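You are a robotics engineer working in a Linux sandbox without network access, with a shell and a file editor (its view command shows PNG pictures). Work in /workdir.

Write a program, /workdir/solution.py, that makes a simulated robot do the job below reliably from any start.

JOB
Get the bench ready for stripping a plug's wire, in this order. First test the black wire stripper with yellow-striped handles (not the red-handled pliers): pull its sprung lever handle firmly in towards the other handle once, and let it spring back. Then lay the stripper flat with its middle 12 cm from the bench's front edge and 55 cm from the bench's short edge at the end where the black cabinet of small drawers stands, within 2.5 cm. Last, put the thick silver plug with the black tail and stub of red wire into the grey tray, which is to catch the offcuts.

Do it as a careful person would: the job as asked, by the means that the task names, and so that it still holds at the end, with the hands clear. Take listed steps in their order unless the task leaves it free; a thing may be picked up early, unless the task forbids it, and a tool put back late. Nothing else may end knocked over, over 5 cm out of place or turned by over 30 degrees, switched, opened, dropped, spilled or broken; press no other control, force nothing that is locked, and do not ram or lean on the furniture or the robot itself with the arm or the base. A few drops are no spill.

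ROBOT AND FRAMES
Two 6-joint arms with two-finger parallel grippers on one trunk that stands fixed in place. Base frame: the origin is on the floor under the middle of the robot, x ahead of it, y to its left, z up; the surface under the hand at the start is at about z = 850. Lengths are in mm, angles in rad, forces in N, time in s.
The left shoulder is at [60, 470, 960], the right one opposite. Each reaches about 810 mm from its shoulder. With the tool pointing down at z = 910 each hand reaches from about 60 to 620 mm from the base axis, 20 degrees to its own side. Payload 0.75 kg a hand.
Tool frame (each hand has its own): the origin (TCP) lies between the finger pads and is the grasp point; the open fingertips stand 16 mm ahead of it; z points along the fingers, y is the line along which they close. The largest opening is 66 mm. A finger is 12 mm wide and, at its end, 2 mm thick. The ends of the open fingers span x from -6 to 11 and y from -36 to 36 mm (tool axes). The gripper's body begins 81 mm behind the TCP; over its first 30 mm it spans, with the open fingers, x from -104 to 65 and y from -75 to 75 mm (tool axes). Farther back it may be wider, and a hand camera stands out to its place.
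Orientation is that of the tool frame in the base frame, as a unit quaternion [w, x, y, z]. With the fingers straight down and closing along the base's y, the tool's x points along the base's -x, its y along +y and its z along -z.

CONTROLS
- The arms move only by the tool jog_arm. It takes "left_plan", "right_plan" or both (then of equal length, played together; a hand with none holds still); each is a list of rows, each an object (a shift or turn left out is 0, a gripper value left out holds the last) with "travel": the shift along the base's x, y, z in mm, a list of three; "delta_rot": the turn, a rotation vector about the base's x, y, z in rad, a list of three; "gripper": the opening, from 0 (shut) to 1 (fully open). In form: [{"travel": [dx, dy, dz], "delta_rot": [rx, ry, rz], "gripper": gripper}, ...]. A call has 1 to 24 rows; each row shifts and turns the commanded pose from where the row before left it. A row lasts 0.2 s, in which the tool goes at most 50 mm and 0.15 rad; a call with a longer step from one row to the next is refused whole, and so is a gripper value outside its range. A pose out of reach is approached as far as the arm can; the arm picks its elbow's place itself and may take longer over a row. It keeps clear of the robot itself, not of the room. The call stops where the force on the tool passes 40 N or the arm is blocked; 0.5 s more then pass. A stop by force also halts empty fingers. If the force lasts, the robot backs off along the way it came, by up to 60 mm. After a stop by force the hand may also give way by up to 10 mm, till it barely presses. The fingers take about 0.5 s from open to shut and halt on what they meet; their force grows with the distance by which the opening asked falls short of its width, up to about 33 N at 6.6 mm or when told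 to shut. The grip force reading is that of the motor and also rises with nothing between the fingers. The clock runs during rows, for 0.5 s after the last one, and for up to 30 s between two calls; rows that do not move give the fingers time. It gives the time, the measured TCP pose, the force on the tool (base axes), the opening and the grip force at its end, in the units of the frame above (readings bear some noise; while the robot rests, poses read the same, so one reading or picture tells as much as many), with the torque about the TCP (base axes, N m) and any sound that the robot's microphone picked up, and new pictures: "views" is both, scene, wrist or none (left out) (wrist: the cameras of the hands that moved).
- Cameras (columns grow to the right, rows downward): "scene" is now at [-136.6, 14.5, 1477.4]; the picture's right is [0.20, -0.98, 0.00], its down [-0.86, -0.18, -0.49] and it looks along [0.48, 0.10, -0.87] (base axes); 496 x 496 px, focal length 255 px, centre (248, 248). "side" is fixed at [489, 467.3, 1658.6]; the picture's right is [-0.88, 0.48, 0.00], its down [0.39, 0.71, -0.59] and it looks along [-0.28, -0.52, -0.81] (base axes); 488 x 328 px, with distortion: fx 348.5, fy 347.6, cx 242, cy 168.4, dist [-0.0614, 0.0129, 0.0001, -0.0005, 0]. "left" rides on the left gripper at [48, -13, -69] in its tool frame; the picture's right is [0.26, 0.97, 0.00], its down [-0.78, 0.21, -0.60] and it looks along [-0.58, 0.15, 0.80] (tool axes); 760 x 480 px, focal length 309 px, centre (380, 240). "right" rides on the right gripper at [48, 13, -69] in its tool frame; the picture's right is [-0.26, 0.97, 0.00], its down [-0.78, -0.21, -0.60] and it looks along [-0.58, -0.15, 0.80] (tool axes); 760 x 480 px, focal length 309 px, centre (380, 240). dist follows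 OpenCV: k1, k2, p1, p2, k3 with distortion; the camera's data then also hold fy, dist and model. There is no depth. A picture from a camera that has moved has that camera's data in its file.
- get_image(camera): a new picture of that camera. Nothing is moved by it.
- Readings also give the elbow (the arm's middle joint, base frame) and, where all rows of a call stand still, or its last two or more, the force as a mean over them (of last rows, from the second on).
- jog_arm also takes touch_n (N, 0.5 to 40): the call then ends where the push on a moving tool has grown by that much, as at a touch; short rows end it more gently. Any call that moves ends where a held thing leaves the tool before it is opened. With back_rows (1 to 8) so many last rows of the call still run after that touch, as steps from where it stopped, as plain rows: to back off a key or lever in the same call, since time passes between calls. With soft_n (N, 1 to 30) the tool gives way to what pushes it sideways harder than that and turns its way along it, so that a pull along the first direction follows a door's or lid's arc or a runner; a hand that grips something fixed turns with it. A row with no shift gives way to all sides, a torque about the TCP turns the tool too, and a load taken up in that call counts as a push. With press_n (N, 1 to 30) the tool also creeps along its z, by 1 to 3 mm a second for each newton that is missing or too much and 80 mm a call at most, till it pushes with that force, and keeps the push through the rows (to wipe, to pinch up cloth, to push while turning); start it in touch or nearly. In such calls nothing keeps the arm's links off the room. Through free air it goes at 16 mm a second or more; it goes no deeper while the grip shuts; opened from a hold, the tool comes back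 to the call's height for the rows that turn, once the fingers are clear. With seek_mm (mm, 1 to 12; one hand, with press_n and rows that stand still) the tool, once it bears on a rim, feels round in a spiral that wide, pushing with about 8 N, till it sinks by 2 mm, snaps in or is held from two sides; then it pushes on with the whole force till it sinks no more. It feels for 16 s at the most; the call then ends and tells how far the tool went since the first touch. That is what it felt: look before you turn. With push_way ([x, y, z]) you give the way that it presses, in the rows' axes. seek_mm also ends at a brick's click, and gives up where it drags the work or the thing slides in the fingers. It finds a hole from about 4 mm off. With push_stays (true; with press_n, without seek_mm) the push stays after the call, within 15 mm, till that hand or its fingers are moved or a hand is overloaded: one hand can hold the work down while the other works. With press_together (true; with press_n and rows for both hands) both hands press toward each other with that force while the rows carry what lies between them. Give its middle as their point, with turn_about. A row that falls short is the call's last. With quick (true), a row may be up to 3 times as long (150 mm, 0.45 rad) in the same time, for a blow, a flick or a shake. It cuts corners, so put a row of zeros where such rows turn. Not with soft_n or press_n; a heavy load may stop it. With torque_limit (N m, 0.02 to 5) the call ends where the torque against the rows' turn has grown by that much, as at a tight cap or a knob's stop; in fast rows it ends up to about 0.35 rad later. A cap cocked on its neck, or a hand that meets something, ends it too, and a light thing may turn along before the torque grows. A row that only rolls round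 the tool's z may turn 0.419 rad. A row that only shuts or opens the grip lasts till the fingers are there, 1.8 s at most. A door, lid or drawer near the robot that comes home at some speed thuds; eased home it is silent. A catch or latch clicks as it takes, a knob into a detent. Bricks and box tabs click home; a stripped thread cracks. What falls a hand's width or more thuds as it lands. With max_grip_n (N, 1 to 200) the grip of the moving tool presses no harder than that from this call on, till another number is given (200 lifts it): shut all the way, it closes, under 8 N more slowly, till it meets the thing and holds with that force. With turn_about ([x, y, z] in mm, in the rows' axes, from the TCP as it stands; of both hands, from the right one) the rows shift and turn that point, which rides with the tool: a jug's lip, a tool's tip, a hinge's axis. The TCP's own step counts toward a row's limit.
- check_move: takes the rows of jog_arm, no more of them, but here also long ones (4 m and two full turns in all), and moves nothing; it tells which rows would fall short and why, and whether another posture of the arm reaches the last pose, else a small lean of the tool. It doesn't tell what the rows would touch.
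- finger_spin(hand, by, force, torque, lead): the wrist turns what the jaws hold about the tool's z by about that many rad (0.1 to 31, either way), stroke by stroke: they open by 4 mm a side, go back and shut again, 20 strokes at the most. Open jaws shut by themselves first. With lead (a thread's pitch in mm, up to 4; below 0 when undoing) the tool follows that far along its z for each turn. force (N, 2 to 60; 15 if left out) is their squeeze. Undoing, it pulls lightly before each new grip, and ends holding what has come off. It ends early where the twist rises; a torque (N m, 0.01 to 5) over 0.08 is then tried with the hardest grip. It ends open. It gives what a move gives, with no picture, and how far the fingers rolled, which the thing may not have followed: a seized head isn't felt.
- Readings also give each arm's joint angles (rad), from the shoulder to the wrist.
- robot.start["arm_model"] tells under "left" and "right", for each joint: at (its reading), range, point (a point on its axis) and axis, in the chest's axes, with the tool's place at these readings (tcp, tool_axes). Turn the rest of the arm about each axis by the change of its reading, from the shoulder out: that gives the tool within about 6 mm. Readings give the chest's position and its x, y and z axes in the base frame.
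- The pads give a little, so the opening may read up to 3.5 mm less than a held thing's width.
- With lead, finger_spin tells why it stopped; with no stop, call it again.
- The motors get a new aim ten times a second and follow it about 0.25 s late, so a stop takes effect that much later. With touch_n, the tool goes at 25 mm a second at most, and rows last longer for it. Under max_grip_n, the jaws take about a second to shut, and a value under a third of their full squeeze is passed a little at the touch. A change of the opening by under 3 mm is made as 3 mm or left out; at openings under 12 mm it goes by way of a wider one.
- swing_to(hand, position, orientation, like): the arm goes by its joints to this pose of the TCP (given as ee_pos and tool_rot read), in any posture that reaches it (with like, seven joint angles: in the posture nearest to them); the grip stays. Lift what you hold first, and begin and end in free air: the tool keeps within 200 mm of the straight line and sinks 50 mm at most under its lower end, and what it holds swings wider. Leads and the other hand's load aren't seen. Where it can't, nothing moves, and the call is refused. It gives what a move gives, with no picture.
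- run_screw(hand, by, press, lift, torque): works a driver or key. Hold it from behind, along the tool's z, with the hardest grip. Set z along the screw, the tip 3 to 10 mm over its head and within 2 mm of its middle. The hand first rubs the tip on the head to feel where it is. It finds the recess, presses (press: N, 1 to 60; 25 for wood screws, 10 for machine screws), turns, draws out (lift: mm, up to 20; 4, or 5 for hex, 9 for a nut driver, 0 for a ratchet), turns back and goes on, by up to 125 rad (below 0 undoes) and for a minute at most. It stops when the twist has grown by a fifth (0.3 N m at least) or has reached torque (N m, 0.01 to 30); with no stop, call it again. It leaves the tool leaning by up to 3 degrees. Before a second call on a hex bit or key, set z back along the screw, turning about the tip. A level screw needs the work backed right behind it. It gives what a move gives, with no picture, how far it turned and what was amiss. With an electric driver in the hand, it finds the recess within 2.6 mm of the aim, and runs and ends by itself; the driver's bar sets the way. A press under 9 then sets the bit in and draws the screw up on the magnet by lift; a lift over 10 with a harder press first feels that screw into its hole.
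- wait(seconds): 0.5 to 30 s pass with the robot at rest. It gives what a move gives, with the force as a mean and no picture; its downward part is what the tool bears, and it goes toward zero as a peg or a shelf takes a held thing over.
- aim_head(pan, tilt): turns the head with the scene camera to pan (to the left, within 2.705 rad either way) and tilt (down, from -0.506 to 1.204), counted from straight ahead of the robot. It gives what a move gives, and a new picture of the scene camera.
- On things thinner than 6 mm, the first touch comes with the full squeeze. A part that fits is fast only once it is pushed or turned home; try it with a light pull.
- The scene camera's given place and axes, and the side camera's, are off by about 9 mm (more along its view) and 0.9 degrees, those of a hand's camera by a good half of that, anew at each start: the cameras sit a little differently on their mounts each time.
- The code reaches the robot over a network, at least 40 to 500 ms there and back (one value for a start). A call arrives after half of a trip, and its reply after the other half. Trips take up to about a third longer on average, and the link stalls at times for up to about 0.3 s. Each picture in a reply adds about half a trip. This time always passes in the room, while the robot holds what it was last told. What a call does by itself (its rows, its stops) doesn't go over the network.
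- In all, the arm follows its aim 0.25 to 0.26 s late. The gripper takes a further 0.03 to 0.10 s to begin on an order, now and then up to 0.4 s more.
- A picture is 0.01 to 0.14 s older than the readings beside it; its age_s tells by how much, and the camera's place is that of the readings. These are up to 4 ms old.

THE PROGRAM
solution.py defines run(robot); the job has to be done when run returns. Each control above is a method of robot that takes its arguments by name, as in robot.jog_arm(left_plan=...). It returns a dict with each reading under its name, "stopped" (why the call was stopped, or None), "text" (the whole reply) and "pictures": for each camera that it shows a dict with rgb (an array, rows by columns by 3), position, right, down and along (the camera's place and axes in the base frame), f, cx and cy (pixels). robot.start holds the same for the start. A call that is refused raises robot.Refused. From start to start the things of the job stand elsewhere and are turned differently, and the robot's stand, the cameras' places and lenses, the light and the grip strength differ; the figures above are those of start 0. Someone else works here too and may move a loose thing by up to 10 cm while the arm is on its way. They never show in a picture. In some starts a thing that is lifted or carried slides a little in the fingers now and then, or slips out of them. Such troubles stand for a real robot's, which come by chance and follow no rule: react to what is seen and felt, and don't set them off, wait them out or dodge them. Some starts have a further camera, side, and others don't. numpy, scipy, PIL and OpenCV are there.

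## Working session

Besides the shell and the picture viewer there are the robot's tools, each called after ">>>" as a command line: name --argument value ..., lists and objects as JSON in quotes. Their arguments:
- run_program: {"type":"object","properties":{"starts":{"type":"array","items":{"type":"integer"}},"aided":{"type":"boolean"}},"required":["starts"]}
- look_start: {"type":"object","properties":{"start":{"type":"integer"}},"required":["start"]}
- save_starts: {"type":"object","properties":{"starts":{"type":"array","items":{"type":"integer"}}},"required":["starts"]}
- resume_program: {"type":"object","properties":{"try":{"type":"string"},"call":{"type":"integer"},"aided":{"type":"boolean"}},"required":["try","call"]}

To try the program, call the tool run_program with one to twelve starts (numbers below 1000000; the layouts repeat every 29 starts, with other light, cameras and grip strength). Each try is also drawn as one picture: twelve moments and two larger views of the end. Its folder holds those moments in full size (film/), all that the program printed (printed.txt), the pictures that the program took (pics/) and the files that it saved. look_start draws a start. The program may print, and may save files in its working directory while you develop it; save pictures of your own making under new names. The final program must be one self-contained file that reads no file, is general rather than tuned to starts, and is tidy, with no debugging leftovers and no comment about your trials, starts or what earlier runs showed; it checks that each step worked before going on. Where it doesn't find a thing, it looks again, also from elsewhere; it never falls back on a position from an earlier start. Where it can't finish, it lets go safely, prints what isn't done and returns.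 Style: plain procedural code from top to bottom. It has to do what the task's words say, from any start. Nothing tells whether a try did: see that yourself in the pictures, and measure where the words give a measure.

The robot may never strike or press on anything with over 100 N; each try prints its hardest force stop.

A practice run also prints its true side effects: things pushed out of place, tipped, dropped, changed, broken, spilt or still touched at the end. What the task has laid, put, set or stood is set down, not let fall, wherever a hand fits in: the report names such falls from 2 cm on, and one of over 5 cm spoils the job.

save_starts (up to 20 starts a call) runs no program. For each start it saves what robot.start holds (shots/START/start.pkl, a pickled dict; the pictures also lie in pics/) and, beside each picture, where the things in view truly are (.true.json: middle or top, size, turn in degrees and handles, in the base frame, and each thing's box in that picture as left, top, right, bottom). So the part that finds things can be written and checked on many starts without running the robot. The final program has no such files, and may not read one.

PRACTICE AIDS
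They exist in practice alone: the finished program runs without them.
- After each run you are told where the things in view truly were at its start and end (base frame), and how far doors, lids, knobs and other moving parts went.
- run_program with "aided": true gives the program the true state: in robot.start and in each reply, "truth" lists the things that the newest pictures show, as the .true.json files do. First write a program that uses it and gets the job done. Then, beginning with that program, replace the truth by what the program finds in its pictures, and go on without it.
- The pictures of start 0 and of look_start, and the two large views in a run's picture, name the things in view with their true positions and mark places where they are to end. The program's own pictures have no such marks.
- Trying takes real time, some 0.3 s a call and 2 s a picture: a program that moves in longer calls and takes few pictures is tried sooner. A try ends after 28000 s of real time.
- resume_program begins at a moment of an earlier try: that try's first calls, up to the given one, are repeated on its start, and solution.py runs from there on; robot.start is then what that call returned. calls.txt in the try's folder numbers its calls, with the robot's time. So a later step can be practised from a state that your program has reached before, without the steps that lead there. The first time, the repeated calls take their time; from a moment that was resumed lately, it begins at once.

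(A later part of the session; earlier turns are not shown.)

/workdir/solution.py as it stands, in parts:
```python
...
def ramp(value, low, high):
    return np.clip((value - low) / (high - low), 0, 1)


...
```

```bash
cd /workdir && wc -l solution.py && sed -n 1,330p solution.py
```

```text
797 solution.py
"""Test the wire stripper, lay it at its place on the bench, and put the silver plug into the grey tray.

Lengths are in mm and angles in rad. A hand's pose is [x, y, z, yaw, roll, pitch]: with all angles zero the
fingers point down and the camera looks ahead; pitch leans the hand about the line along which the fingers close.
"""
import cv2
import numpy as np
from scipy.ndimage import gaussian_filter1d
from scipy.optimize import least_squares
from scipy.signal import find_peaks
from scipy.spatial.transform import Rotation

BENCH_Z = 850.0
FROM_FRONT, FROM_END = 120.0, 550.0
FRONT, END = np.pi, np.pi / 2  # the directions in which these two edges lie
FULL_OPENING = 66.0
FINGERTIP = np.array([3.0, 0.0, 16.0])  # the middle between the fingertips, in the tool frame
WRIST_BEHIND_TIPS = 216.0
EASY_REACH = 535.0  # shoulder to wrist; a straighter arm mistakes its own friction for a collision
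TOUCH_FORCE = 10.5  # upward, in N; the joints' friction reads as less than this on the way down
ROLL_COST = {"left": 25.0, "right": 2.0}  # the flat stripper needs level fingertips, the round plug doesn't
UP = np.array([0.0, 0.0, 1.0])
DOWNWARD = np.diag([-1.0, 1.0, -1.0])
FINGER_EDGES = np.array([[(8, 34.7, 16), (14.2, 47.3, -14)], [(8, 33, 16), (-2, 33, 16)],
                         [(-2, 33, 16), (-12.2, 35.7, -14)]])
CIRCLE = np.c_[np.cos(np.arange(16) * np.pi / 8), np.sin(np.arange(16) * np.pi / 8)]


def bar(start, end, width, z):
    return np.array([(*(point + width / 2 * way), z) for point in (start, end) for way in CIRCLE])


def tube(start, end, first_radius, last_radius):
    return np.array([(x, radius * a, 8 - 0.1 * x + radius * b)
                     for x, radius in ((start, first_radius), (end, last_radius)) for a, b in CIRCLE])


# Each thing has its parts as convex bodies, each with the look (cue) that it has, and
#   hand, spot, twist, pitch, standoffs: which hand comes down over which spot of it, how turned, and in what stages;
#   level, step, turn: the height, the grain and the range of degrees in which it is looked for;
#   rim, foreign, least: a margin that has to be free of these cues, and the least scores at which it counts as seen.
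# The stripper's origin is its rivet, with x toward the handles and y toward the lever; the plug's x points to its tail.
STRIPPER = {
    "hand": "left", "spot": np.array([62.0, -2.2, 0.0]), "twist": 0.0, "pitch": 0.0, "standoffs": (160, 85, 38),
    "level": 10.0, "step": 2.0, "turn": 360, "rim": 8, "foreign": ("dark", "yellow"), "least": {"score": 0.22},
    "parts": [("dark", bar((0, 0), (0, 0), 22, 10)),
              ("dark", bar((-14, 7), (-53, 8), 11, 10)), ("dark", bar((-14, -7), (-53, -8), 11, 10)),
              ("dark", bar((10, 4), (34, 15), 7, 10)), ("dark", bar((10, -4), (34, -15), 7, 10)),
              ("shaded", bar((38, 16.2), (106, 29), 12, 7)), ("yellow", bar((43, 17.3), (100, 28), 7, 13)),
              ("shaded", bar((38, -17.6), (66, -26.4), 12, 7)), ("yellow", bar((44, -20), (66, -26.4), 7, 13)),
              ("shaded", bar((66, -26.4), (106, -31), 12, 7)), ("yellow", bar((62, -25.6), (100, -30.5), 7, 13))]}
STRIPPER_HANDLE = dict(STRIPPER, spot=np.array([45.0, 17.6, 0.0]), twist=0.19, standoffs=(160, 85, 42))
LAYING_YAW = -1.08  # about the way in which the left arm reaches across the bench
PLUG = {
    "hand": "right", "spot": np.array([-16.0, 0.0, 0.0]), "twist": 0.0, "pitch": 0.0, "standoffs": (160, 85, 40),
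    "level": 9.0, "step": 1.0, "turn": 360, "rim": 7, "foreign": ("black", "grey", "red"),
    "least": {"score": 0.35, "black": 0.25, "silver": 0.3},
    "parts": [("black", tube(-38, -38, 7.5, 7.5)), ("silver", tube(-38, -14, 9, 9)), ("silver", tube(-14, 2, 9, 7)),
              ("black", tube(3, 26, 5.5, 4.5)), ("red", tube(27, 37, 2, 2))]}
PLUG_ON_GREY = dict(PLUG, foreign=("lighter",), least={"score": 0.3, "lighter": 0.45}, parts=[
    ({"black": "darker", "silver": "lighter"}[cue], body) for cue, body in PLUG["parts"] if cue != "red"])
TRAY_HALF = np.array([55.0, 45.0])
TRAY_CORNERS = np.array([(*TRAY_HALF * (x, y), 0) for x in (-1, 1) for y in (-1, 1)])
TRAY = {
    "hand": "right", "spot": np.zeros(3), "twist": 0.0, "pitch": 0.0, "standoffs": (160, 100),
    "level": 25.0, "step": 1.5, "turn": 180, "rim": 12, "foreign": ("grey",), "least": {"score": 0.6},
    "parts": [("grey", np.vstack([TRAY_CORNERS + 4 * UP, TRAY_CORNERS + 25 * UP]))]}
STRIPES = np.array([[(41.4, -18.9), (48, -21.2), (58, -24.4), (72, -27.4), (85, -29), (96, -30.1), (103.7, -30.9)],
                    [(40.1, 16.6), (48, 18.2), (58, 20.1), (72, 22.7), (85, 25.3), (96, 27.3), (102.3, 28.5)]])
STRIPPER_MIDDLE = np.array([27.0, -11.0, 0.0])
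SQUEEZED_WIDTH, HANDLE_WIDTH, PLUG_WIDTH = (40, 51), (5, 17), (13, 26)  # openings that tell of a good grip
PLUG_RADIUS = 9.5


# ---------------------------------------------------------------- geometry

def turn_z(angle):
    return Rotation.from_rotvec([0.0, 0.0, angle]).as_matrix()


def turned(angles):
    return Rotation.from_euler("ZXY", angles).as_matrix()


def wrap(angle, about=0.0, period=2 * np.pi):
    return about + (angle - about + period / 2) % period - period / 2


def heading(rotation):
    return np.arctan2(rotation[1, 0], rotation[0, 0])


def tool_frame(reply, hand):
    w, x, y, z = reply[hand + "_tool_rot"]
    return np.array(reply[hand + "_ee_pos"], float), Rotation.from_quat([x, y, z, w]).as_matrix()


# ---------------------------------------------------------------- pictures

def project(view, points):
    """Pixel indices (column, row) of points."""
    local = (np.asarray(points, float) - view["position"]) @ view["axes"].T
    return local[..., :2] / np.maximum(local[..., 2:], 1.0) * view["f"] + view["centre"]


def sample(image, pixels):
    return cv2.remap(image, pixels.astype(np.float32), None, cv2.INTER_LINEAR)


def plain_view(picture):
    """A picture's camera, its colours as logarithms, and the mask of the pixels that are free to use."""
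    return {"light": np.log(picture["rgb"].astype(np.float32) + 12), "f": picture["f"],
            "position": np.array(picture["position"], float),
            "axes": np.array([picture["right"], picture["down"], picture["along"]], float),
            "centre": np.array([picture["cx"], picture["cy"]]) - 0.5,
            "free": np.ones(picture["rgb"].shape[:2], np.float32)}


def view_in_frame(view, origin, rotation):
    return dict(view, position=(view["position"] - origin) @ rotation, axes=view["axes"] @ rotation)


def find_mount(reply, hand):
    """How clearly the outline of the open fingers shows, and where it puts the hand's camera in the tool frame."""
    view = view_in_frame(plain_view(reply["pictures"][hand]), *tool_frame(reply, hand))
    points, normals = [], []
    for side in (-1, 1):
        inside = project(view, [3, 33 * side, 8])
        for edge in FINGER_EDGES * [1, side, 1]:
            a, b = project(view, edge)
            normal = np.array([b[1] - a[1], a[0] - b[0]]) / np.linalg.norm(b - a)
            points += list(np.linspace(edge[0], edge[1], 12)[1:-1])
            normals += [normal * np.sign(normal @ (a - inside))] * 10
    points, normals = np.array(points), np.array(normals)
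    grey = cv2.GaussianBlur(view["light"].mean(2), (0, 0), 0.8)
    shift = np.zeros(3)
    for span, step, gap in ((19.5, 1.5, 4), (3, 0.5, 2), (0.75, 0.15, 1)):
        steps = np.arange(-span, span + step / 2, step)
        shifts = shift + np.stack(np.meshgrid(steps, steps, steps), -1).reshape(-1, 3)
        pixels = project(view, points - shifts[:, None])
        contrast = np.tanh(sample(grey, pixels + gap * normals) - sample(grey, pixels - gap * normals)).mean(1)
        shift = shifts[contrast.argmax()]
    return contrast.max(), tuple(view["position"] + shift)


def hull_mask(view, pixels):
    return cv2.fillConvexPoly(np.zeros_like(view["free"]), cv2.convexHull(pixels.astype(np.int32)), 1)


def hand_view(reply, hand, mount):
    """A hand camera's picture, seen from the camera's true mount, with the fingers masked out."""
    position, rotation = tool_frame(reply, hand)
    view = dict(plain_view(reply["pictures"][hand]), position=position + rotation @ mount)
    inner = reply[hand + "_opening"] / 2
    for side in (-1, 1):
        tip = [(x, side * (inner + y), 17) for x in (-3, 9) for y in (-1, 3)]
        root = [(x, side * (inner + y), -14) for x in (-12, 17) for y in (-1, 16)]
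        tip, root = (project(view, position + np.array(part) @ rotation.T) for part in (tip, root))
        view["free"] *= 1 - hull_mask(view, np.vstack([tip, tip + 8 * (root - tip)]))
    return view


def ramp(value, low, high):
    return np.clip((value - low) / (high - low), 0, 1)


def local_mean(image, mask, size):
    """The mean of the masked pixels round each pixel."""
    total, weight = (cv2.blur(cv2.blur(part.astype(np.float32), (size, size)), (size, size))
                     for part in (image * mask, mask))
    return (total + 1e-3 * image[mask].mean()) / (weight + 1e-3)


def cue_maps(view, xs, ys, z):
    """The picture laid on a level plane, rows along x: how much each place looks like each kind of part.

    The maps run from 0 to 1. Light and tint count relative to the surface round about.
    """
    pixels = project(view, np.stack(np.meshgrid(xs, ys, [z], indexing="ij"), -1)[:, :, 0])
    light, seen = sample(view["light"], pixels), sample(view["free"], pixels) > 0.99
    if seen.sum() < 100:
        return None
    size = int(120 / (xs[1] - xs[0])) | 1
    grey, redness, yellowness = light.mean(2), light[..., 0] - light[..., 1], light[..., 1] - light[..., 2]
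    bright = seen & (grey >= np.percentile(grey[seen], 80) - 0.4)
    exposed = light.max(2) < np.log(255)
    warmth = redness + yellowness
    bare = bright & exposed & (warmth < 0.55)
    bare = bare & (warmth > np.percentile(warmth[bare], 90) - 0.14) if bare.sum() > 100 else bright
    shade = local_mean(grey, bright, size) - grey
    redness, yellowness = (tint - local_mean(tint, bare, size) for tint in (redness, yellowness))
    coolness = -(redness + yellowness) * exposed
    dark, yellow = ramp(shade, 0.3, 0.9), ramp(yellowness, 0.1, 0.35)
    silver = np.float32(ramp(coolness, 0.0, 0.1) * ramp(shade, 1.2, 0.7) * ramp(shade, 0.0, 0.12))
    glints = cv2.morphologyEx(silver, cv2.MORPH_CLOSE, np.ones((size // 10 | 1,) * 2, np.uint8))
    relief = grey - cv2.medianBlur(np.uint8(40 * np.where(seen, grey, grey + shade)), size // 3 | 1) / 40
    cues = {"lighter": ramp(relief, 0.08, 0.3), "darker": ramp(-relief, 0.1, 0.4),
            "dark": dark, "yellow": yellow, "shaded": np.maximum(ramp(shade, 0.15, 0.5), yellow),
            "black": np.maximum(dark * ramp(coolness, -0.04, 0.06), ramp(shade, 1.0, 1.4)), "red": ramp(redness, 0.1, 0.35),
            "silver": np.where(exposed & (shade > 0.12), silver, glints),
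            "grey": ramp(coolness + 0.1 * np.minimum(shade, 0.8), 0.07, 0.2) * ramp(shade, 0.0, 0.2)}
    return {cue: np.where(seen, value, 0.5 * (cue == "grey")).astype(np.float32) for cue, value in cues.items()}


def stencils(shape, yaw, sight, step, half):
    """A shape as the camera at sight sees it: weights for the parts of each look, and for a rim round the whole."""
    cues = sorted({cue for cue, _ in shape["parts"]})
    canvas = np.zeros((3 * (2 * half + 1),) * 2, np.uint8)
    parts = [(cue, body @ turn_z(yaw).T - shape["level"] * UP) for cue, body in shape["parts"]]
    for cue, body in sorted(parts, key=lambda part: part[1].mean(0) @ sight):
        flat = (body - body[:, 2:] * (sight - body) / (sight[2] - body[:, 2:]))[:, 1::-1]
        outline = cv2.convexHull(np.round((flat / step + half) * 3 + 1).astype(np.int32))
        cv2.fillConvexPoly(canvas, outline, cues.index(cue) + 1)
    masks = [cv2.resize(np.float32(canvas == index + 1), None, fx=1 / 3, fy=1 / 3, interpolation=cv2.INTER_AREA)
             for index in range(len(cues))]
    away = cv2.distanceTransform(np.uint8(sum(masks) < 0.25), cv2.DIST_L2, 3) * step
    rim = np.float32((away > 2) & (away <= 2 + shape["rim"]))
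    return {cue: mask / (mask.sum() + 1) for cue, mask in zip(cues, masks)}, rim / rim.sum()


def match(view, shape, centre, span, step, count):
    """The likeliest places of a shape within span of centre, best first; none scores much over a part that it needs."""
    sight = view["position"] - [centre[0], centre[1], BENCH_Z + shape["level"]]
    size = max(np.linalg.norm(body, axis=1).max() for _, body in shape["parts"])
    pad = int((size + shape["rim"] + 20) / step)
    xs, ys = (middle + step * np.arange(-int(half / step) - pad, int(half / step) + pad + 1)
              for middle, half in zip(centre, np.broadcast_to(span, 2)))
    maps = cue_maps(view, xs, ys, BENCH_Z + shape["level"])
    if maps is None:
        return []
    xs, ys, best = xs[pad:-pad], ys[pad:-pad], None
    foreign = np.max([maps[cue] for cue in shape["foreign"]], axis=0)
    for yaw in np.radians(range(0, shape["turn"], 4)):
        masks, rim = stencils(shape, yaw, sight, step, pad)
        clutter = cv2.matchTemplate(foreign, rim, cv2.TM_CCORR)
        scores = {cue: cv2.matchTemplate(maps[cue], mask, cv2.TM_CCORR) - clutter for cue, mask in masks.items()}
        limits = [scores[cue] + 0.1 for cue in scores if cue in shape["least"]]
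        score = np.min([sum(scores.values()) / len(scores), *limits], axis=0)
        trial = np.array([score, np.full_like(score, yaw), *scores.values()])
        best = trial if best is None else np.where(score > best[0], trial, best)
    found = []
    for _ in range(count):
        i, j = np.unravel_index(best[0].argmax(), best[0].shape)
        score, yaw, *parts = best[:, i, j].tolist()
        found.append({"origin": np.array([xs[i], ys[j], BENCH_Z]), "rotation": turn_z(yaw), "score": score,
                      **dict(zip(scores, parts))})
        best[0][np.hypot(xs[:, None] - xs[i], ys - ys[j]) < 20 * step] = -1
    return found


def stripper_outline():
    """Points round the yellow stripes and the rivet: place, outward direction, and the colour that marks them."""
    outline = []
    yellow, white = (0.5, 0.5, -1.0), (0.3, 0.3, 0.3)
    for stripe in STRIPES:
        line = np.c_[stripe, np.full(len(stripe), 13.5)]
        along = np.gradient(line, axis=0)
        along /= np.linalg.norm(along, axis=1)[:, None]
        outline += [(line[0], -along[0], yellow), (line[-1], along[-1], yellow)] * 2
        for point, across, width in zip(line[1:-1], np.cross(along, UP)[1:-1], (2.5, 3, 3, 3.2, 3)):
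            outline += [(point + width * way, way, yellow) for way in (across, -across)]
    for angle in np.arange(8) * np.pi / 4:
        way = turn_z(angle)[:, 0]
        outline.append((3.85 * way + 13.8 * UP, way, white))
    return [np.array(column) for column in zip(*outline)]


def fit_stripper(view, guess):
    """The stripper's pose in all six freedoms; its score is the share of the outline that fits."""
    points, outward, colours = stripper_outline()
    image = cv2.GaussianBlur(np.exp(view["light"]), (0, 0), 0.7)
    pose = first = np.r_[guess["origin"], heading(guess["rotation"]), 0, 0]

    def pixels(pose, local):
        return project(view, pose[:3] + local @ turned(pose[3:]).T)

    def misses(pose):
        return np.sum((pixels(pose, points) - edges) * normals, 1)

    def cost(pose):
        sag = (view["position"] - pose[:3]) @ turned(pose[3:])[:, 2] - (view["position"][2] - BENCH_Z)
        return np.r_[np.arcsinh(misses(pose)[clear] / (0.3 * reach)), sag / 4,
                     (pose - first) / [30, 30, 30, 1, 0.04, 0.04]]

    for reach in (6.0, 4.0, 2.5, 2.0):
        offsets = np.linspace(-reach, reach, 25)
        lines = pixels(pose, points[:, None] + offsets[:, None] * outward[:, None])
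        fall = -np.gradient(np.einsum("nsc,nc->ns", sample(image, lines), colours), offsets, axis=1)
        clear = (fall.max(1) > 8) & (sample(view["free"], lines).min(1) > 0.99)
        weight = np.maximum(fall - 0.6 * fall.max(1, keepdims=True), 1e-9)
        edges = np.einsum("ns,nsc->nc", weight / weight.sum(1, keepdims=True), lines)
        tangents = pixels(pose, points + np.cross(outward, UP)) - pixels(pose, points)
        normals = tangents[:, ::-1] * [1, -1] / np.linalg.norm(tangents, axis=1)[:, None]
        pose = least_squares(cost, pose, x_scale=[1, 1, 1, 0.01, 0.01, 0.01]).x
    return {"origin": pose[:3], "rotation": turned(pose[3:]), "score": np.mean(clear & (np.abs(misses(pose)) < 1.5))}


def spot_on(thing, spot):
    return thing["origin"] + spot @ thing["rotation"].T


def taken_along(thing, start, end):
    """A thing as it lies after the hand has carried it from one pose to another."""
    turn = turn_z(end[3] - start[3])
    return {"origin": np.r_[end[:2], start[2]] + turn @ (thing["origin"] - start[:3]),
            "rotation": turn @ thing["rotation"]}


def see(view, shape, near, span, strictness=1.0):
    """The thing of that shape within span of a place, or None; one that is only being followed may show less well."""
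    for thing in match(view, shape, near, span, shape["step"], 3):
        print("  see", thing["origin"][:2].round(), round(np.degrees(heading(thing["rotation"]))), {k: round(thing[k], 2) for k in list(thing)[2:]})  # DEBUG
        if all(thing[key] > strictness * least for key, least in shape["least"].items()):
            if shape["parts"] is not STRIPPER["parts"]:
                return thing
            thing = fit_stripper(view, thing)
            print("  fit", round(thing["score"], 2), thing["origin"].round(1), Rotation.from_matrix(thing["rotation"]).as_euler("ZXY", degrees=True).round(1))  # DEBUG
            if thing["score"] > 0.55:
                return thing
    return None


def see_in_tray(view, tray):
    """The plug, if its barrel shows between the tray's walls, and whether its tail lies on the tray's floor too."""
    for z in (9, 25):
        view["free"] *= hull_mask(view, project(view, spot_on(tray, 0.95 * TRAY_CORNERS + z * UP)))
    plugs = match(view, PLUG_ON_GREY, tray["origin"], 55, PLUG_ON_GREY["step"], 12)
    plugs = [plug for plug in plugs if plug["lighter"] > PLUG_ON_GREY["least"]["lighter"]]
    for plug in plugs:
        ends = (spot_on(plug, np.outer((-36, 28), (1, 0, 0))) - tray["origin"]) @ tray["rotation"]
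```

```bash
cd /workdir && sed -n 330,830p solution.py
```

```text
        ends = (spot_on(plug, np.outer((-36, 28), (1, 0, 0))) - tray["origin"]) @ tray["rotation"]
        print("ends", np.round(ends)[:, :2].tolist(), round(plug["lighter"], 2), round(plug["darker"], 2))  # DEBUG
        if plug["darker"] > 0.25 and np.all(np.abs(ends)[:, :2] < TRAY_HALF):
            return plug, True
    return plugs[0] if plugs else None, False


def edge_distance(view, point, direction, low, high, blur):
    """How far from a point on the bench its edge lies in about that direction, or None if no edge shows there."""
    tone = view["light"].mean(2) + view["light"][..., 0] - view["light"][..., 2]
    outs, alongs = np.arange(low - 20, high + 20, 1.0), np.arange(-200, 201, 4.0)
    grid = np.stack(np.meshgrid(outs, alongs, [0.0], indexing="ij"), -1)[:, :, 0]
    scores = np.zeros(len(outs) - 40)
    for angle in direction + np.radians(np.arange(-9, 9.1, 0.5)):
        pixels = project(view, point + grid @ turn_z(angle).T)
        values, seen = sample(tone, pixels), sample(view["free"], pixels) > 0.99
        # All that is clearly darker than the bench counts alike, so that lines on the floor don't pass for its edge.
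        values = np.maximum(values, np.percentile(values[seen], 85) - 0.62) if seen.any() else values
        falls = []
        for gap in (blur, 15):
            both = np.roll(seen, gap, 0) & np.roll(seen, -gap, 0)
            fall = np.tanh(2 * (np.roll(values, gap, 0) - np.roll(values, -gap, 0))) * both
            falls.append(fall.sum(1) / (both.sum(1) + 8))
        scores = np.maximum(scores, gaussian_filter1d(np.minimum(falls[0], 1.5 * falls[1]), blur / 2)[20:-20])
    peaks, _ = find_peaks(scores, height=max(0.26, scores.max() / 2), prominence=0.06)
    if len(peaks): print("  edge", round(direction, 1), round(outs[20 + peaks[0]], 1), scores[peaks[0]].round(2), round(outs[20 + scores.argmax()], 1), scores.max().round(2))  # DEBUG
    return outs[20 + peaks[0]] if len(peaks) else None


# ---------------------------------------------------------------- moving

def bearing(rig, hand, place):
    """The direction from a hand's shoulder to a place; the wrist rolls almost half a turn either way from it."""
    away = place[:2] - rig["shoulder"][hand][:2]
    return np.arctan2(away[1], away[0])


def hand_pose(rig, hand):
    position, rotation = tool_frame(rig["reply"], hand)
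    yaw, roll, pitch = Rotation.from_matrix(rotation @ DOWNWARD).as_euler("ZXY")
    return np.r_[position, wrap(yaw, bearing(rig, hand, position)), roll, pitch]


def opening(rig, hand):
    return rig["reply"][hand + "_opening"]


def lean_for(rig, hand, place, yaw, pitch=0.0, standoff=0.0):
    """The angles nearest to those wished that have the arm at ease with its fingertips standoff short of a place."""
    rolls, pitches = (np.radians(grid.ravel()) for grid in np.meshgrid(np.arange(-38, 39), np.arange(-36, 27)))
    angles = np.c_[np.full_like(rolls, yaw), rolls, pitches]
    wrists = place + (WRIST_BEHIND_TIPS + standoff) * turned(angles)[:, :, 2]
    strain = np.maximum(np.linalg.norm(wrists - rig["shoulder"][hand], axis=1) - EASY_REACH, 0)
    return angles[np.argmin((pitches - pitch) ** 2 + ROLL_COST[hand] * rolls ** 2 + (strain / 44) ** 2)]


def aim_at(rig, shape, thing, standoff=0.0):
    """A thing's spot, and the angles that set the fingers across it; the left camera goes to its +x side if it can."""
    hand, place = shape["hand"], spot_on(thing, shape["spot"])
    ahead = bearing(rig, hand, thing["origin"])
    yaw = wrap(heading(thing["rotation"]) + shape["twist"] + np.pi, ahead)
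    if hand == "right" or abs(yaw - ahead) > 2.4:
        yaw = wrap(yaw, ahead, np.pi)
    return place, lean_for(rig, hand, place, yaw, shape["pitch"], standoff)


def tips_at(place, angles, standoff=0.0):
    """The pose that has the fingertips standoff short of a place."""
    return np.r_[place - turned(angles) @ DOWNWARD @ (FINGERTIP + standoff * UP), angles]


def at_height(pose, z):
    return np.r_[pose[:2], z, pose[3:]]


def move(rig, hand, pose, width=None, pace=40.0):
    """Go straight from where the hand is to a pose; tells whether nothing stopped it."""
    start = hand_pose(rig, hand)
    count = int(max(np.linalg.norm((pose - start)[:3]) / pace, np.abs(pose - start)[3:].sum() / 0.14)) + 1
    path = np.linspace(start, pose, count + 1)
    rows = [{"travel": (b - a)[:3].tolist(),
             "delta_rot": Rotation.from_matrix(turned(b[3:]) @ turned(a[3:]).T).as_rotvec().tolist()}
            for a, b in zip(path, path[1:])]
    if width is not None:
        rows[0]["gripper"] = width / FULL_OPENING
    for first in range(0, count, 24):
        rig["reply"] = rig["robot"].jog_arm(**{hand + "_plan": rows[first:first + 24]})
        debug(rig, hand, pose)  # DEBUG
        if rig["reply"]["stopped"]:
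            return False
    return True


def lower(rig, hand, pose):
    """Come down to a pose in short steps that make up for the soft joints; gives how far above it the hand ends.

    A hand that meets something takes back the way that it couldn't follow, so that it doesn't lean on it.
    """
    start, stalled = hand_pose(rig, hand), 0.0
    for _ in range(14):
        z = hand_pose(rig, hand)[2]
        left = z - pose[2]
        drop = min(left, max(9.0, left - 25))
        aside = (start - pose) * ramp(left - drop, 12, max(start[2] - pose[2], 13))
        if left < 1.2 or not move(rig, hand, at_height(pose + aside, z - drop), pace=12.0):
            break
        sunk = z - hand_pose(rig, hand)[2]
        stalled = stalled + drop if sunk < 0.3 * drop else 0.0
        if rig["reply"][hand + "_force"][2] > TOUCH_FORCE or stalled > (4 if left < 7 else 25):
            now = hand_pose(rig, hand)
            move(rig, hand, at_height(now, now[2] + max(stalled, drop - sunk, 1.5)))
            break
    return hand_pose(rig, hand)[2] - pose[2]


def rise(rig, hand, z):
    """Go straight up until the hand is at least that high."""
    pose = at_height(hand_pose(rig, hand), z)
    for _ in range(4):
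        if hand_pose(rig, hand)[2] < z - 3:
            move(rig, hand, pose, pace=25.0)


def set_fingers(rig, hand, width, hold_rows=2):
    """Open or shut the fingers; gives the opening at which they end."""
    rig["reply"] = rig["robot"].jog_arm(**{hand + "_plan": [{"gripper": width / FULL_OPENING}] + [{}] * hold_rows})
    debug(rig, hand, None)  # DEBUG
    return opening(rig, hand)


def holds(rig, hand, widths):
    return widths[0] < opening(rig, hand) < widths[1]


def look(rig, hand):
    rig["reply"] = rig["robot"].jog_arm(**{hand + "_plan": [{}]}, views="wrist")
    if opening(rig, hand) > FULL_OPENING - 1:
        rig["mount"][hand] = max(rig["mount"][hand], find_mount(rig["reply"], hand))
    rig.setdefault("log", []).append((hand, np.array(rig["mount"][hand][1]), rig["reply"]))  # DEBUG
    print("  look", len(rig["log"]) - 1)  # DEBUG
    return hand_view(rig["reply"], hand, rig["mount"][hand][1])


def look_round(rig, pan, tilt=0.9):
    """A picture from the head camera, with both hands out of its way."""
    park(rig)
    rig["reply"] = rig["robot"].aim_head(pan=pan, tilt=tilt)
    rig.setdefault("log", []).append(("scene", None, rig["reply"]))  # DEBUG
    print("  scene", len(rig["log"]) - 1)  # DEBUG
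    return plain_view(rig["reply"]["pictures"]["scene"])


def fly(rig, hand, pose, width=FULL_OPENING):
    """Take the empty hand to a pose, well above the things on the bench."""
    if np.linalg.norm((hand_pose(rig, hand) - pose)[:2]) > 50:
        rise(rig, hand, BENCH_Z + 100)
    return move(rig, hand, pose, width) or move(rig, hand, pose, width, pace=20.0)


def hover(rig, hand, place, angles, standoff, width=FULL_OPENING):
    """Take a picture with the fingers pointing at a place from standoff away."""
    fly(rig, hand, tips_at(place, angles, standoff), width)
    return look(rig, hand)


def park(rig):
    """Take the empty hands aside."""
    for hand, shoulder in rig["shoulder"].items():
        pose = np.array([shoulder[0] + 250, shoulder[1] * 0.95, BENCH_Z + 220, 0, 0, 0])
        if np.linalg.norm((hand_pose(rig, hand) - pose)[:3]) > 40:
            fly(rig, hand, pose)


def carry(rig, hand, pose, widths):
    """Take what the hand holds to a pose in short legs, which keep it low; tells whether it got there, still held."""
    start = hand_pose(rig, hand)
    legs = int(max(np.linalg.norm((pose - start)[:2]) / 55, abs(pose[3] - start[3]) / 0.6)) + 1
    for leg in np.linspace(start, pose, legs + 1)[1:]:
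        if not holds(rig, hand, widths):
            return False
        move(rig, hand, at_height(leg, pose[2]), pace=20.0)
    return holds(rig, hand, widths) and np.linalg.norm((hand_pose(rig, hand) - pose)[:2]) < 25


def set_down(rig, hand, pose):
    """Lower what the hand holds to a pose, let go of it and draw back; fingers that have lost it only draw back."""
    if opening(rig, hand) > 4:
        lower(rig, hand, pose)
    if opening(rig, hand) > 4:
        set_fingers(rig, hand, min(opening(rig, hand) + 14, FULL_OPENING))
    rise(rig, hand, pose[2] + 50)


def print(*a):  # DEBUG
    open("trace.txt", "a").write(" ".join(map(str, a)) + "\n")  # DEBUG
    if str(a[0]).startswith(("Not", "The")): __import__("builtins").print(*a)  # DEBUG


def debug(rig, hand, pose):  # DEBUG
    r = rig["reply"]; now = hand_pose(rig, hand)  # DEBUG
    wrist = np.linalg.norm(now[:3] + 200 * turned(now[3:])[:, 2] - rig["shoulder"][hand])  # DEBUG
    print(f"{hand[0]} t{r['clock']:.0f}", now[:3].round(1), np.degrees(now[3:]).round(), "err", "" if pose is None else (now - pose)[:3].round(1), f"w{wrist:.0f} F{np.linalg.norm(r[hand + '_force']):.0f} Fz{r[hand + '_force'][2]:.0f} o{r[hand + '_opening']} g{r[hand + '_grasp_force']:.0f}", r["stopped"] or "", [k + str(r[k]) for k in r if "reach" in k or "sound" in k or "heard" in k] or "")  # DEBUG


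# ---------------------------------------------------------------- finding

def find_bench(rig):
    """Where the bench's front edge and its end lie, roughly, from the head camera."""
    for pan, tilt in ((0.15, 0.9), (0.4, 0.95), (0.0, 1.0), (0.6, 0.8)):
        view = look_round(rig, pan, tilt)
        ahead = edge_distance(view, np.array([500.0, 0.0, BENCH_Z]), FRONT, 50, 450, 5)
        if ahead is None:
            continue
        end = edge_distance(view, np.array([700 - ahead, 0.0, BENCH_Z]), END, 350, 900, 7)
        if end is not None:
            rig["front"], rig["end"] = 500 - ahead, end
            return True
    return False


def guesses(rig, shape, last):
    """Where to look for a thing: where it was last seen, where the head camera shows its like, then all over."""
    if last is not None:
        yield last
    shoulder = rig["shoulder"][shape["hand"]]
    for pan, count in ((0.15, 1), (0.0, 1), (-0.3, 3), (0.55, 3)):
        for thing in match(look_round(rig, pan), shape, (rig["front"] + 190, 0), (200, 520), 2.5, count):
            print("  guess", thing["origin"][:2].round(), round(thing["score"], 2))  # DEBUG
            if thing["score"] > shape["least"]["score"] / 2 and np.linalg.norm(thing["origin"] - shoulder) < 790:
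                yield thing
    for depth, share in ((90, 0.9), (90, 0.5), (90, 0.1), (250, 0.1), (250, 0.5), (250, 0.9)):
        yield {"origin": np.array([rig["front"] + depth, share * shoulder[1], BENCH_Z]), "rotation": np.eye(3)}


def close_in(rig, shape, thing):
    """Come down over a thing in stages, following it in the pictures; gives it as last seen, or None."""
    hand, stage = shape["hand"], 0
    for _ in range(len(shape["standoffs"]) + 6):
        standoff = shape["standoffs"][stage]
        place, angles = aim_at(rig, shape, thing, standoff)
        view = hover(rig, hand, place - 0.2 * standoff * turn_z(angles[0])[:, 0], angles, standoff)
        seen = see(view, shape, thing["origin"], *((40, 0.75) if stage else (130, 1.0)))
        if seen is None:
            if stage == 0:
                return None
            stage = 0
            continue
        moved = np.linalg.norm(spot_on(seen, shape["spot"]) - place) > 6 + 0.15 * standoff
        twisted = abs(wrap(heading(seen["rotation"]) - heading(thing["rotation"]), 0, np.pi)) > 0.1 + 0.002 * standoff
        thing = seen
        if not (moved or twisted):
            stage += 1
        if stage == len(shape["standoffs"]):
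            return thing
    return None


def find(rig, shape, last=None):
    """Bring a thing's hand close over it; gives the thing as seen from there, or None if it shows nowhere."""
    for guess in guesses(rig, shape, last):
        thing = close_in(rig, shape, guess)
        if thing is not None:
            return thing
    return None


# ---------------------------------------------------------------- the stripper

def level_of(stripper):
    """How the bench's top is tilted in the readings of the moment, as the stripper lying on it shows."""
    return stripper["rotation"] @ turn_z(-heading(stripper["rotation"]))


def land_on_stripper(rig, shape, stripper):
    """Lower the left fingertips to the bench at a spot on the stripper; tells whether they got there."""
    place, angles = aim_at(rig, shape, stripper)
    yaw, roll, pitch = Rotation.from_matrix(level_of(stripper) @ turned(angles)).as_euler("ZXY")
    clearance = 1.5 + np.abs(np.sin(angles[1:])) @ [opening(rig, "left") / 2, 5]
    return lower(rig, "left", tips_at(place + clearance * UP, [wrap(yaw, angles[0]), roll, pitch])) < 7


def test_stripper(rig):
    """Squeeze the handles together once and see the lever spring back."""
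    for _ in range(6):
        stripper = rig["stripper"] = find(rig, STRIPPER, rig["stripper"])
        if stripper is None:
            return False
        squeezed = False
        if land_on_stripper(rig, STRIPPER, stripper):
            seen = see(look(rig, "left"), STRIPPER, stripper["origin"], 20)
            if seen and np.linalg.norm((spot_on(seen, STRIPPER["spot"]) - spot_on(stripper, STRIPPER["spot"]))[:2]) < 9:
                set_fingers(rig, "left", 0, 6)
                squeezed = holds(rig, "left", SQUEEZED_WIDTH)
                set_fingers(rig, "left", FULL_OPENING, 3)
        rise(rig, "left", BENCH_Z + 70)
        if squeezed:
            # The stripper's outline fits only while its handles stand apart.
            rig["stripper"] = see(look(rig, "left"), STRIPPER, stripper["origin"], 30) or find(rig, STRIPPER, stripper)
            return rig["stripper"] is not None
    return False


def way_to_goal(rig):
    """The shift that the stripper still needs, or None; each edge is measured in one picture with the stripper."""
    middle = spot_on(rig["stripper"], STRIPPER_MIDDLE)
    to_end, to_front = rig["end"] - middle[1], middle[0] - rig["front"]
    gaps = {}
    for direction, rough, offset, yaw, standoff, width in (
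            (END, to_end, [-50, to_end / 2, 0], -0.3, 285, 8),
            (FRONT, to_front, [-0.15 * to_front, 30, 0], -np.pi / 2, 200, FULL_OPENING)):
        angles = lean_for(rig, "left", middle + offset, yaw, standoff=standoff)
        view = hover(rig, "left", middle + offset, angles, standoff, width)
        seen = see(view, STRIPPER, rig["stripper"]["origin"], 70)
        if seen is None:
            return None
        view = view_in_frame(view, spot_on(seen, STRIPPER_MIDDLE), level_of(seen))
        gaps[direction] = edge_distance(view, np.zeros(3), direction, rough - 80, rough + 80, 3)
        if gaps[direction] is None:
            return None
    rig["stripper"] = seen
    return np.array([FROM_FRONT - gaps[FRONT], gaps[END] - FROM_END, 0.0])


def shift_stripper(rig, shift):
    """Carry the stripper by one handle, which doesn't work the lever, and lay it down shifted so far."""
    # The hand takes hold with the lean that it will need at the goal, so that the stripper stays level.
    measured = rig["stripper"]
    laid = {"origin": spot_on(measured, STRIPPER_MIDDLE) + shift,
            "rotation": turn_z(LAYING_YAW - STRIPPER_HANDLE["twist"] + np.pi)}
    place = spot_on(laid, STRIPPER_HANDLE["spot"] - STRIPPER_MIDDLE)
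    handle = dict(STRIPPER_HANDLE, pitch=lean_for(rig, "left", place, LAYING_YAW, standoff=30)[2])
    stripper = rig["stripper"] = find(rig, handle, measured)
    if stripper is None or np.linalg.norm(stripper["origin"] - measured["origin"]) > 35:
        return
    set_fingers(rig, "left", 32, 1)
    if not land_on_stripper(rig, handle, stripper):
        rise(rig, "left", BENCH_Z + 70)
        return
    set_fingers(rig, "left", 0, 3)
    start, middle = hand_pose(rig, "left"), spot_on(stripper, STRIPPER_MIDDLE)
    turn = LAYING_YAW - start[3]
    goal = np.r_[middle + shift + turn_z(turn) @ (start[:3] - middle), LAYING_YAW, start[4:]]
    if holds(rig, "left", HANDLE_WIDTH):
        rise(rig, "left", start[2] + 20)
    if not carry(rig, "left", at_height(goal, start[2] + 22), HANDLE_WIDTH):
        goal = at_height(hand_pose(rig, "left"), start[2])
    set_down(rig, "left", goal)
    rig["stripper"] = taken_along(stripper, start, goal)


def lay_stripper(rig, tolerance=10.0):
    """Measure where the stripper lies, and shift it until that is its place."""
    for attempt in range(12):
        shift = way_to_goal(rig)
        print("shift", shift)  # DEBUG
        if shift is None:
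            rig["stripper"] = find(rig, STRIPPER, rig["stripper"])
        elif np.linalg.norm(shift) < max(tolerance, min(10 + attempt, 16)):
            return True
        else:
            shift_stripper(rig, shift)
        if rig["stripper"] is None:
            return False
    return False


# ---------------------------------------------------------------- the plug

def grip_plug(rig, plug):
    """Shut the right fingers on the plug's barrel; tells whether they hold it."""
    place, angles = aim_at(rig, PLUG, plug)
    room = PLUG_RADIUS - 1.5 - np.abs(np.sin(angles[1:])) @ [PLUG_RADIUS + 2, 5]
    set_fingers(rig, "right", 37, 1)
    if lower(rig, "right", tips_at(place + PLUG_RADIUS * UP, angles, -room / np.prod(np.cos(angles[1:])))) > 9:
        return False
    set_fingers(rig, "right", 0, 3)
    if not holds(rig, "right", PLUG_WIDTH):
        set_fingers(rig, "right", 40)
    return holds(rig, "right", PLUG_WIDTH)


def tray_under_hand(rig, tray, body):
    """The tray as it shows past the plug, whose body is given in the hand's axes; None if it is not in its place."""
    view, pose = look(rig, "right"), hand_pose(rig, "right")
    view["free"] *= 1 - hull_mask(view, project(view, pose[:3] + body @ turned(pose[3:]).T))
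    seen = see(view, TRAY, tray["origin"], 45, strictness=0.27)
    return seen if seen and np.linalg.norm(seen["origin"] - tray["origin"]) < 25 else None


def shift_plug(rig, plug, tray):
    """Carry the gripped plug just over the tray's rim and lay it along the tray; gives it as it was left.

    If the tray has gone, the plug goes back to where it lay.
    """
    start = goal = hand_pose(rig, "right")
    body = spot_on(plug, np.vstack([part for _, part in PLUG["parts"]]) * [1.1, 1.4, 1])
    body, held = ((points - start[:3]) @ turned(start[3:]) for points in (body, plug["origin"] + PLUG_RADIUS * UP))
    angles = np.array([aim_at(rig, TRAY, tray)[1][0], 0, start[5]])
    lookout = tips_at(tray["origin"] - 32 * turn_z(angles[0])[:, 0], angles)
    floor = BENCH_Z + PLUG_RADIUS + 2.5 - (turned(angles) @ held)[2]
    rise(rig, "right", start[2] + 36)
    tray = carry(rig, "right", at_height(lookout, floor + 35), PLUG_WIDTH) and tray_under_hand(rig, tray, body)
    if tray:
        angles[0] = wrap(heading(tray["rotation"]), angles[0], np.pi)
        goal = at_height(np.r_[tray["origin"] - turned(angles) @ held, angles], floor)
    if not carry(rig, "right", at_height(goal, floor + 35), PLUG_WIDTH):
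        goal = at_height(hand_pose(rig, "right"), floor)
    set_down(rig, "right", goal)
    return taken_along(plug, start, goal)


def put_plug(rig):
    """Put the plug into the tray and see that all of it lies within."""
    tray = plug = None
    for _ in range(9):
        tray = find(rig, TRAY, tray)
        if tray is None:
            return False
        inside, wholly = see_in_tray(look(rig, "right"), tray) if plug else (None, False)
        if wholly:
            return True
        plug = inside and close_in(rig, PLUG_ON_GREY, inside) or find(rig, PLUG, plug)
        if plug is None:
            return False
        if grip_plug(rig, plug):
            plug = shift_plug(rig, plug, tray)
    return False


# ---------------------------------------------------------------- the job

def recheck_stripper(rig):
    """See that the stripper still lies at its place now that the plug beside it has been fetched."""
    park(rig)
    return lay_stripper(rig, tolerance=19.0)


def let_go(rig):
    """Set down whatever a hand still holds, and take both hands clear."""
    rig["reply"] = rig["robot"].wait(seconds=0.5)
    for hand, widths in (("left", HANDLE_WIDTH), ("right", PLUG_WIDTH)):
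        pose = hand_pose(rig, hand)
        if holds(rig, hand, widths) and rig["reply"][hand + "_grasp_force"] > 10:
            set_down(rig, hand, at_height(pose, BENCH_Z + FINGERTIP[2] + 2))
        elif pose[2] < BENCH_Z + 40:
            set_fingers(rig, hand, min(opening(rig, hand) + 20, FULL_OPENING))
    park(rig)


def run(robot):
    np.set_printoptions(suppress=True)  # DEBUG
    start, hands = robot.start, ("left", "right")
    rig = {"robot": robot, "reply": start, "stripper": None,
           "mount": {hand: find_mount(start, hand) for hand in hands},
           "shoulder": {hand: np.add(start["chest position"], start["arm_model"][hand]["point"][1]) for hand in hands}}
    steps = [(find_bench, "finding the bench's edges"), (test_stripper, "testing the stripper's lever"),
             (lay_stripper, "laying the stripper at its place"), (put_plug, "putting the plug into the tray"),
             (recheck_stripper, "checking the stripper's place at the end")]
    try:
        while steps and steps[0][0](rig):
            print("Done:", steps.pop(0)[1])
    except robot.Refused as refusal:
        print("The robot refused a call:", refusal)
    finally:  # DEBUG
        import pickle; pickle.dump(rig["log"], open("log.pkl", "wb"))  # DEBUG
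    let_go(rig)
    for _, name in steps:
        print("Not done:", name)
```

```bash
cd /workdir && cp solution.py v5.py && python - <<'E'
s=open('solution.py').read()
old='''    tone = view["light"].mean(2) + view["light"][..., 0] - view["light"][..., 2]
'''
new='''    tone = view["light"].mean(2) + view["light"][..., 0] - view["light"][..., 2]
    tone += 0.3 * ramp(np.exp(view["light"][..., 0]) - 12, 225, 252)  # a burnt-out bench is brighter than it reads
'''
assert s.count(old)==1
s=s.replace(old,new)
old2="height=max(0.26, scores.max() / 2)"
assert s.count(old2)==1
s=s.replace(old2,"height=max(0.3, scores.max() / 2)")
open('solution.py','w').write(s)
E
cat t24.py; time python t24.py 009 010 011 012 013 2>&1 | tail -80
```

```text
import pickle,sys,glob,re
import solution as S
from solution import *
from builtins import print
from multiprocessing import Pool
S.print=lambda *a:None
cv2.setNumThreads(1)
def job(d):
    t=open(d+'/trace.txt').read().splitlines(); L=pickle.load(open(d+'/log.pkl','rb')); R=[]; Tr=[]; done=set()
    for k,l in enumerate(t):
        if l.startswith(('  look','  scene')): idx=int(l.split()[1])
        if l.startswith('  fit'): nums=[float(x) for x in re.findall(r'-?\d+\.?\d*',l)]
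        if l.startswith('  see') and "'grey'" in l:
            n=[float(x) for x in re.findall(r'-?\d+\.?\d*',l)]; tray={'origin':np.array([n[0],n[1],850.]),'rotation':turn_z(np.radians(n[2]))}
            if L[idx][2]['right_opening']>60:
                h,m,r=L[idx]; last=idx
                if any('grey' in x for x in t[k+1:k+5]): continue
                p,w=see_in_tray(hand_view(r,h,m),tray); Tr.append((idx,p is not None,w,None if p is None else round(p['lighter'],2)))
        if l.startswith('  edge'):
            h,m,r=L[idx]; dirn=FRONT if l.split()[1]=='3.1' else END; c=float(l.split()[2])
            if h=='scene':
                v=plain_view(r['pictures']['scene'])
                if dirn==FRONT: e=edge_distance(v,np.array([500.,0,850]),FRONT,50,450,5); ahead=c
                else: e=edge_distance(v,np.array([700-ahead,0,850]),END,350,900,7)
            else:
                v=hand_view(r,h,m); seen={'origin':np.array(nums[1:4]),'rotation':turned(np.radians(nums[4:7]))}
                v=view_in_frame(v,spot_on(seen,STRIPPER_MIDDLE),level_of(seen))
                e=edge_distance(v,np.zeros(3),dirn,c-90,c+70,3)
            R.append(999 if e is None else round(e-c))
    return d[5:],min(R),max(R),Tr
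if __name__=='__main__':
    with Pool(2) as p:
        for r in p.map(job,sorted(sum([glob.glob(f'runs/{a}_start*') for a in sys.argv[1:]],[]))): print(*r)
009_start11 -1 4 [(16, False, False, None), (23, True, True, 0.84)]
009_start15 -1 4 [(17, False, False, None), (24, True, True, 0.85)]
009_start21 -2 4 [(25, False, False, None), (32, True, True, 0.82), (39, True, True, 0.78)]
009_start24 -14 4 [(16, False, False, None), (22, False, False, None), (30, True, True, 0.64)]
009_start6 -1 4 [(16, False, False, None), (23, True, True, 0.76)]
009_start9 -2 4 [(26, False, False, None), (34, True, True, 0.64)]
010_start100 0 1 [(16, False, False, None), (23, True, True, 0.88)]
010_start101 -1 0 [(16, False, False, None), (23, True, True, 0.76)]
010_start102 -1 1 [(25, False, False, None), (32, True, True, 0.81)]
010_start103 -1 0 [(16, False, False, None), (23, True, True, 0.75)]
010_start104 -1 0 [(21, False, False, None), (27, False, False, None), (35, True, True, 0.87)]
010_start105 -1 0 [(17, False, False, None), (24, True, True, 0.85)]
010_start106 -1 0 [(16, False, False, None), (23, True, True, 0.86)]
010_start107 -1 0 [(18, False, False, None), (25, True, True, 0.85)]
010_start108 -1 1 [(25, False, False, None), (32, True, True, 0.56)]
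010_start109 -1 1 [(16, False, False, None), (23, True, True, 0.84)]
011_start110 0 1 [(20, False, False, None), (27, True, True, 0.94)]
011_start111 -1 1 [(16, False, False, None)]
011_start112 -1 1 [(22, False, False, None), (29, True, True, 0.87)]
011_start113 0 1 [(25, False, False, None), (31, False, False, None), (38, True, True, 0.91)]
011_start114 0 0 [(16, False, False, None), (23, True, True, 0.79)]
011_start115 -1 0 [(21, False, False, None), (28, True, True, 0.85)]
011_start116 0 0 [(16, False, False, None), (23, True, True, 0.87)]
011_start117 0 1 [(25, False, False, None), (32, True, True, 0.85)]
011_start118 -1 0 [(30, False, False, None), (36, False, False, None), (43, True, True, 0.83)]
011_start119 -2 0 [(16, False, False, None), (23, True, True, 0.91)]
012_start120 -1 1 [(20, False, False, None), (27, True, True, 0.88)]
012_start121 -1 0 [(25, False, False, None), (32, True, True, 0.9)]
012_start122 0 0 [(16, False, False, None), (23, True, True, 0.85)]
012_start123 -1 0 [(16, False, False, None), (23, True, True, 0.87)]
012_start124 -1 0 [(20, False, False, None), (27, True, True, 0.68)]
012_start125 -1 0 [(16, False, False, None), (23, True, True, 0.66)]
012_start126 -1 0 [(16, False, False, None), (23, True, True, 0.88)]
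012_start127 -7 0 [(16, False, False, None), (23, True, True, 0.68)]
012_start128 -1 0 [(21, False, False, None), (28, True, True, 0.66)]
013_start111 -1 1 [(20, False, False, None), (27, True, True, 0.76)]
013_start133 -1 0 [(16, False, False, None), (23, True, True, 0.91)]
013_start137 -1 1 [(27, False, False, None), (34, True, True, 0.74)]
013_start140 -1 0 [(16, False, False, None), (23, True, True, 0.88)]
013_start142 -54 1 [(26, False, False, None), (33, True, True, 0.85)]
013_start144 -1 1 [(16, False, False, None), (23, True, True, 0.88)]
013_start153 -14 0 [(16, False, False, None), (23, True, True, 0.71)]
013_start169 -1 0 [(17, False, False, None), (24, True, True, 0.85)]
real	0m52.296s
user	1m31.310s
sys	0m1.311s
```

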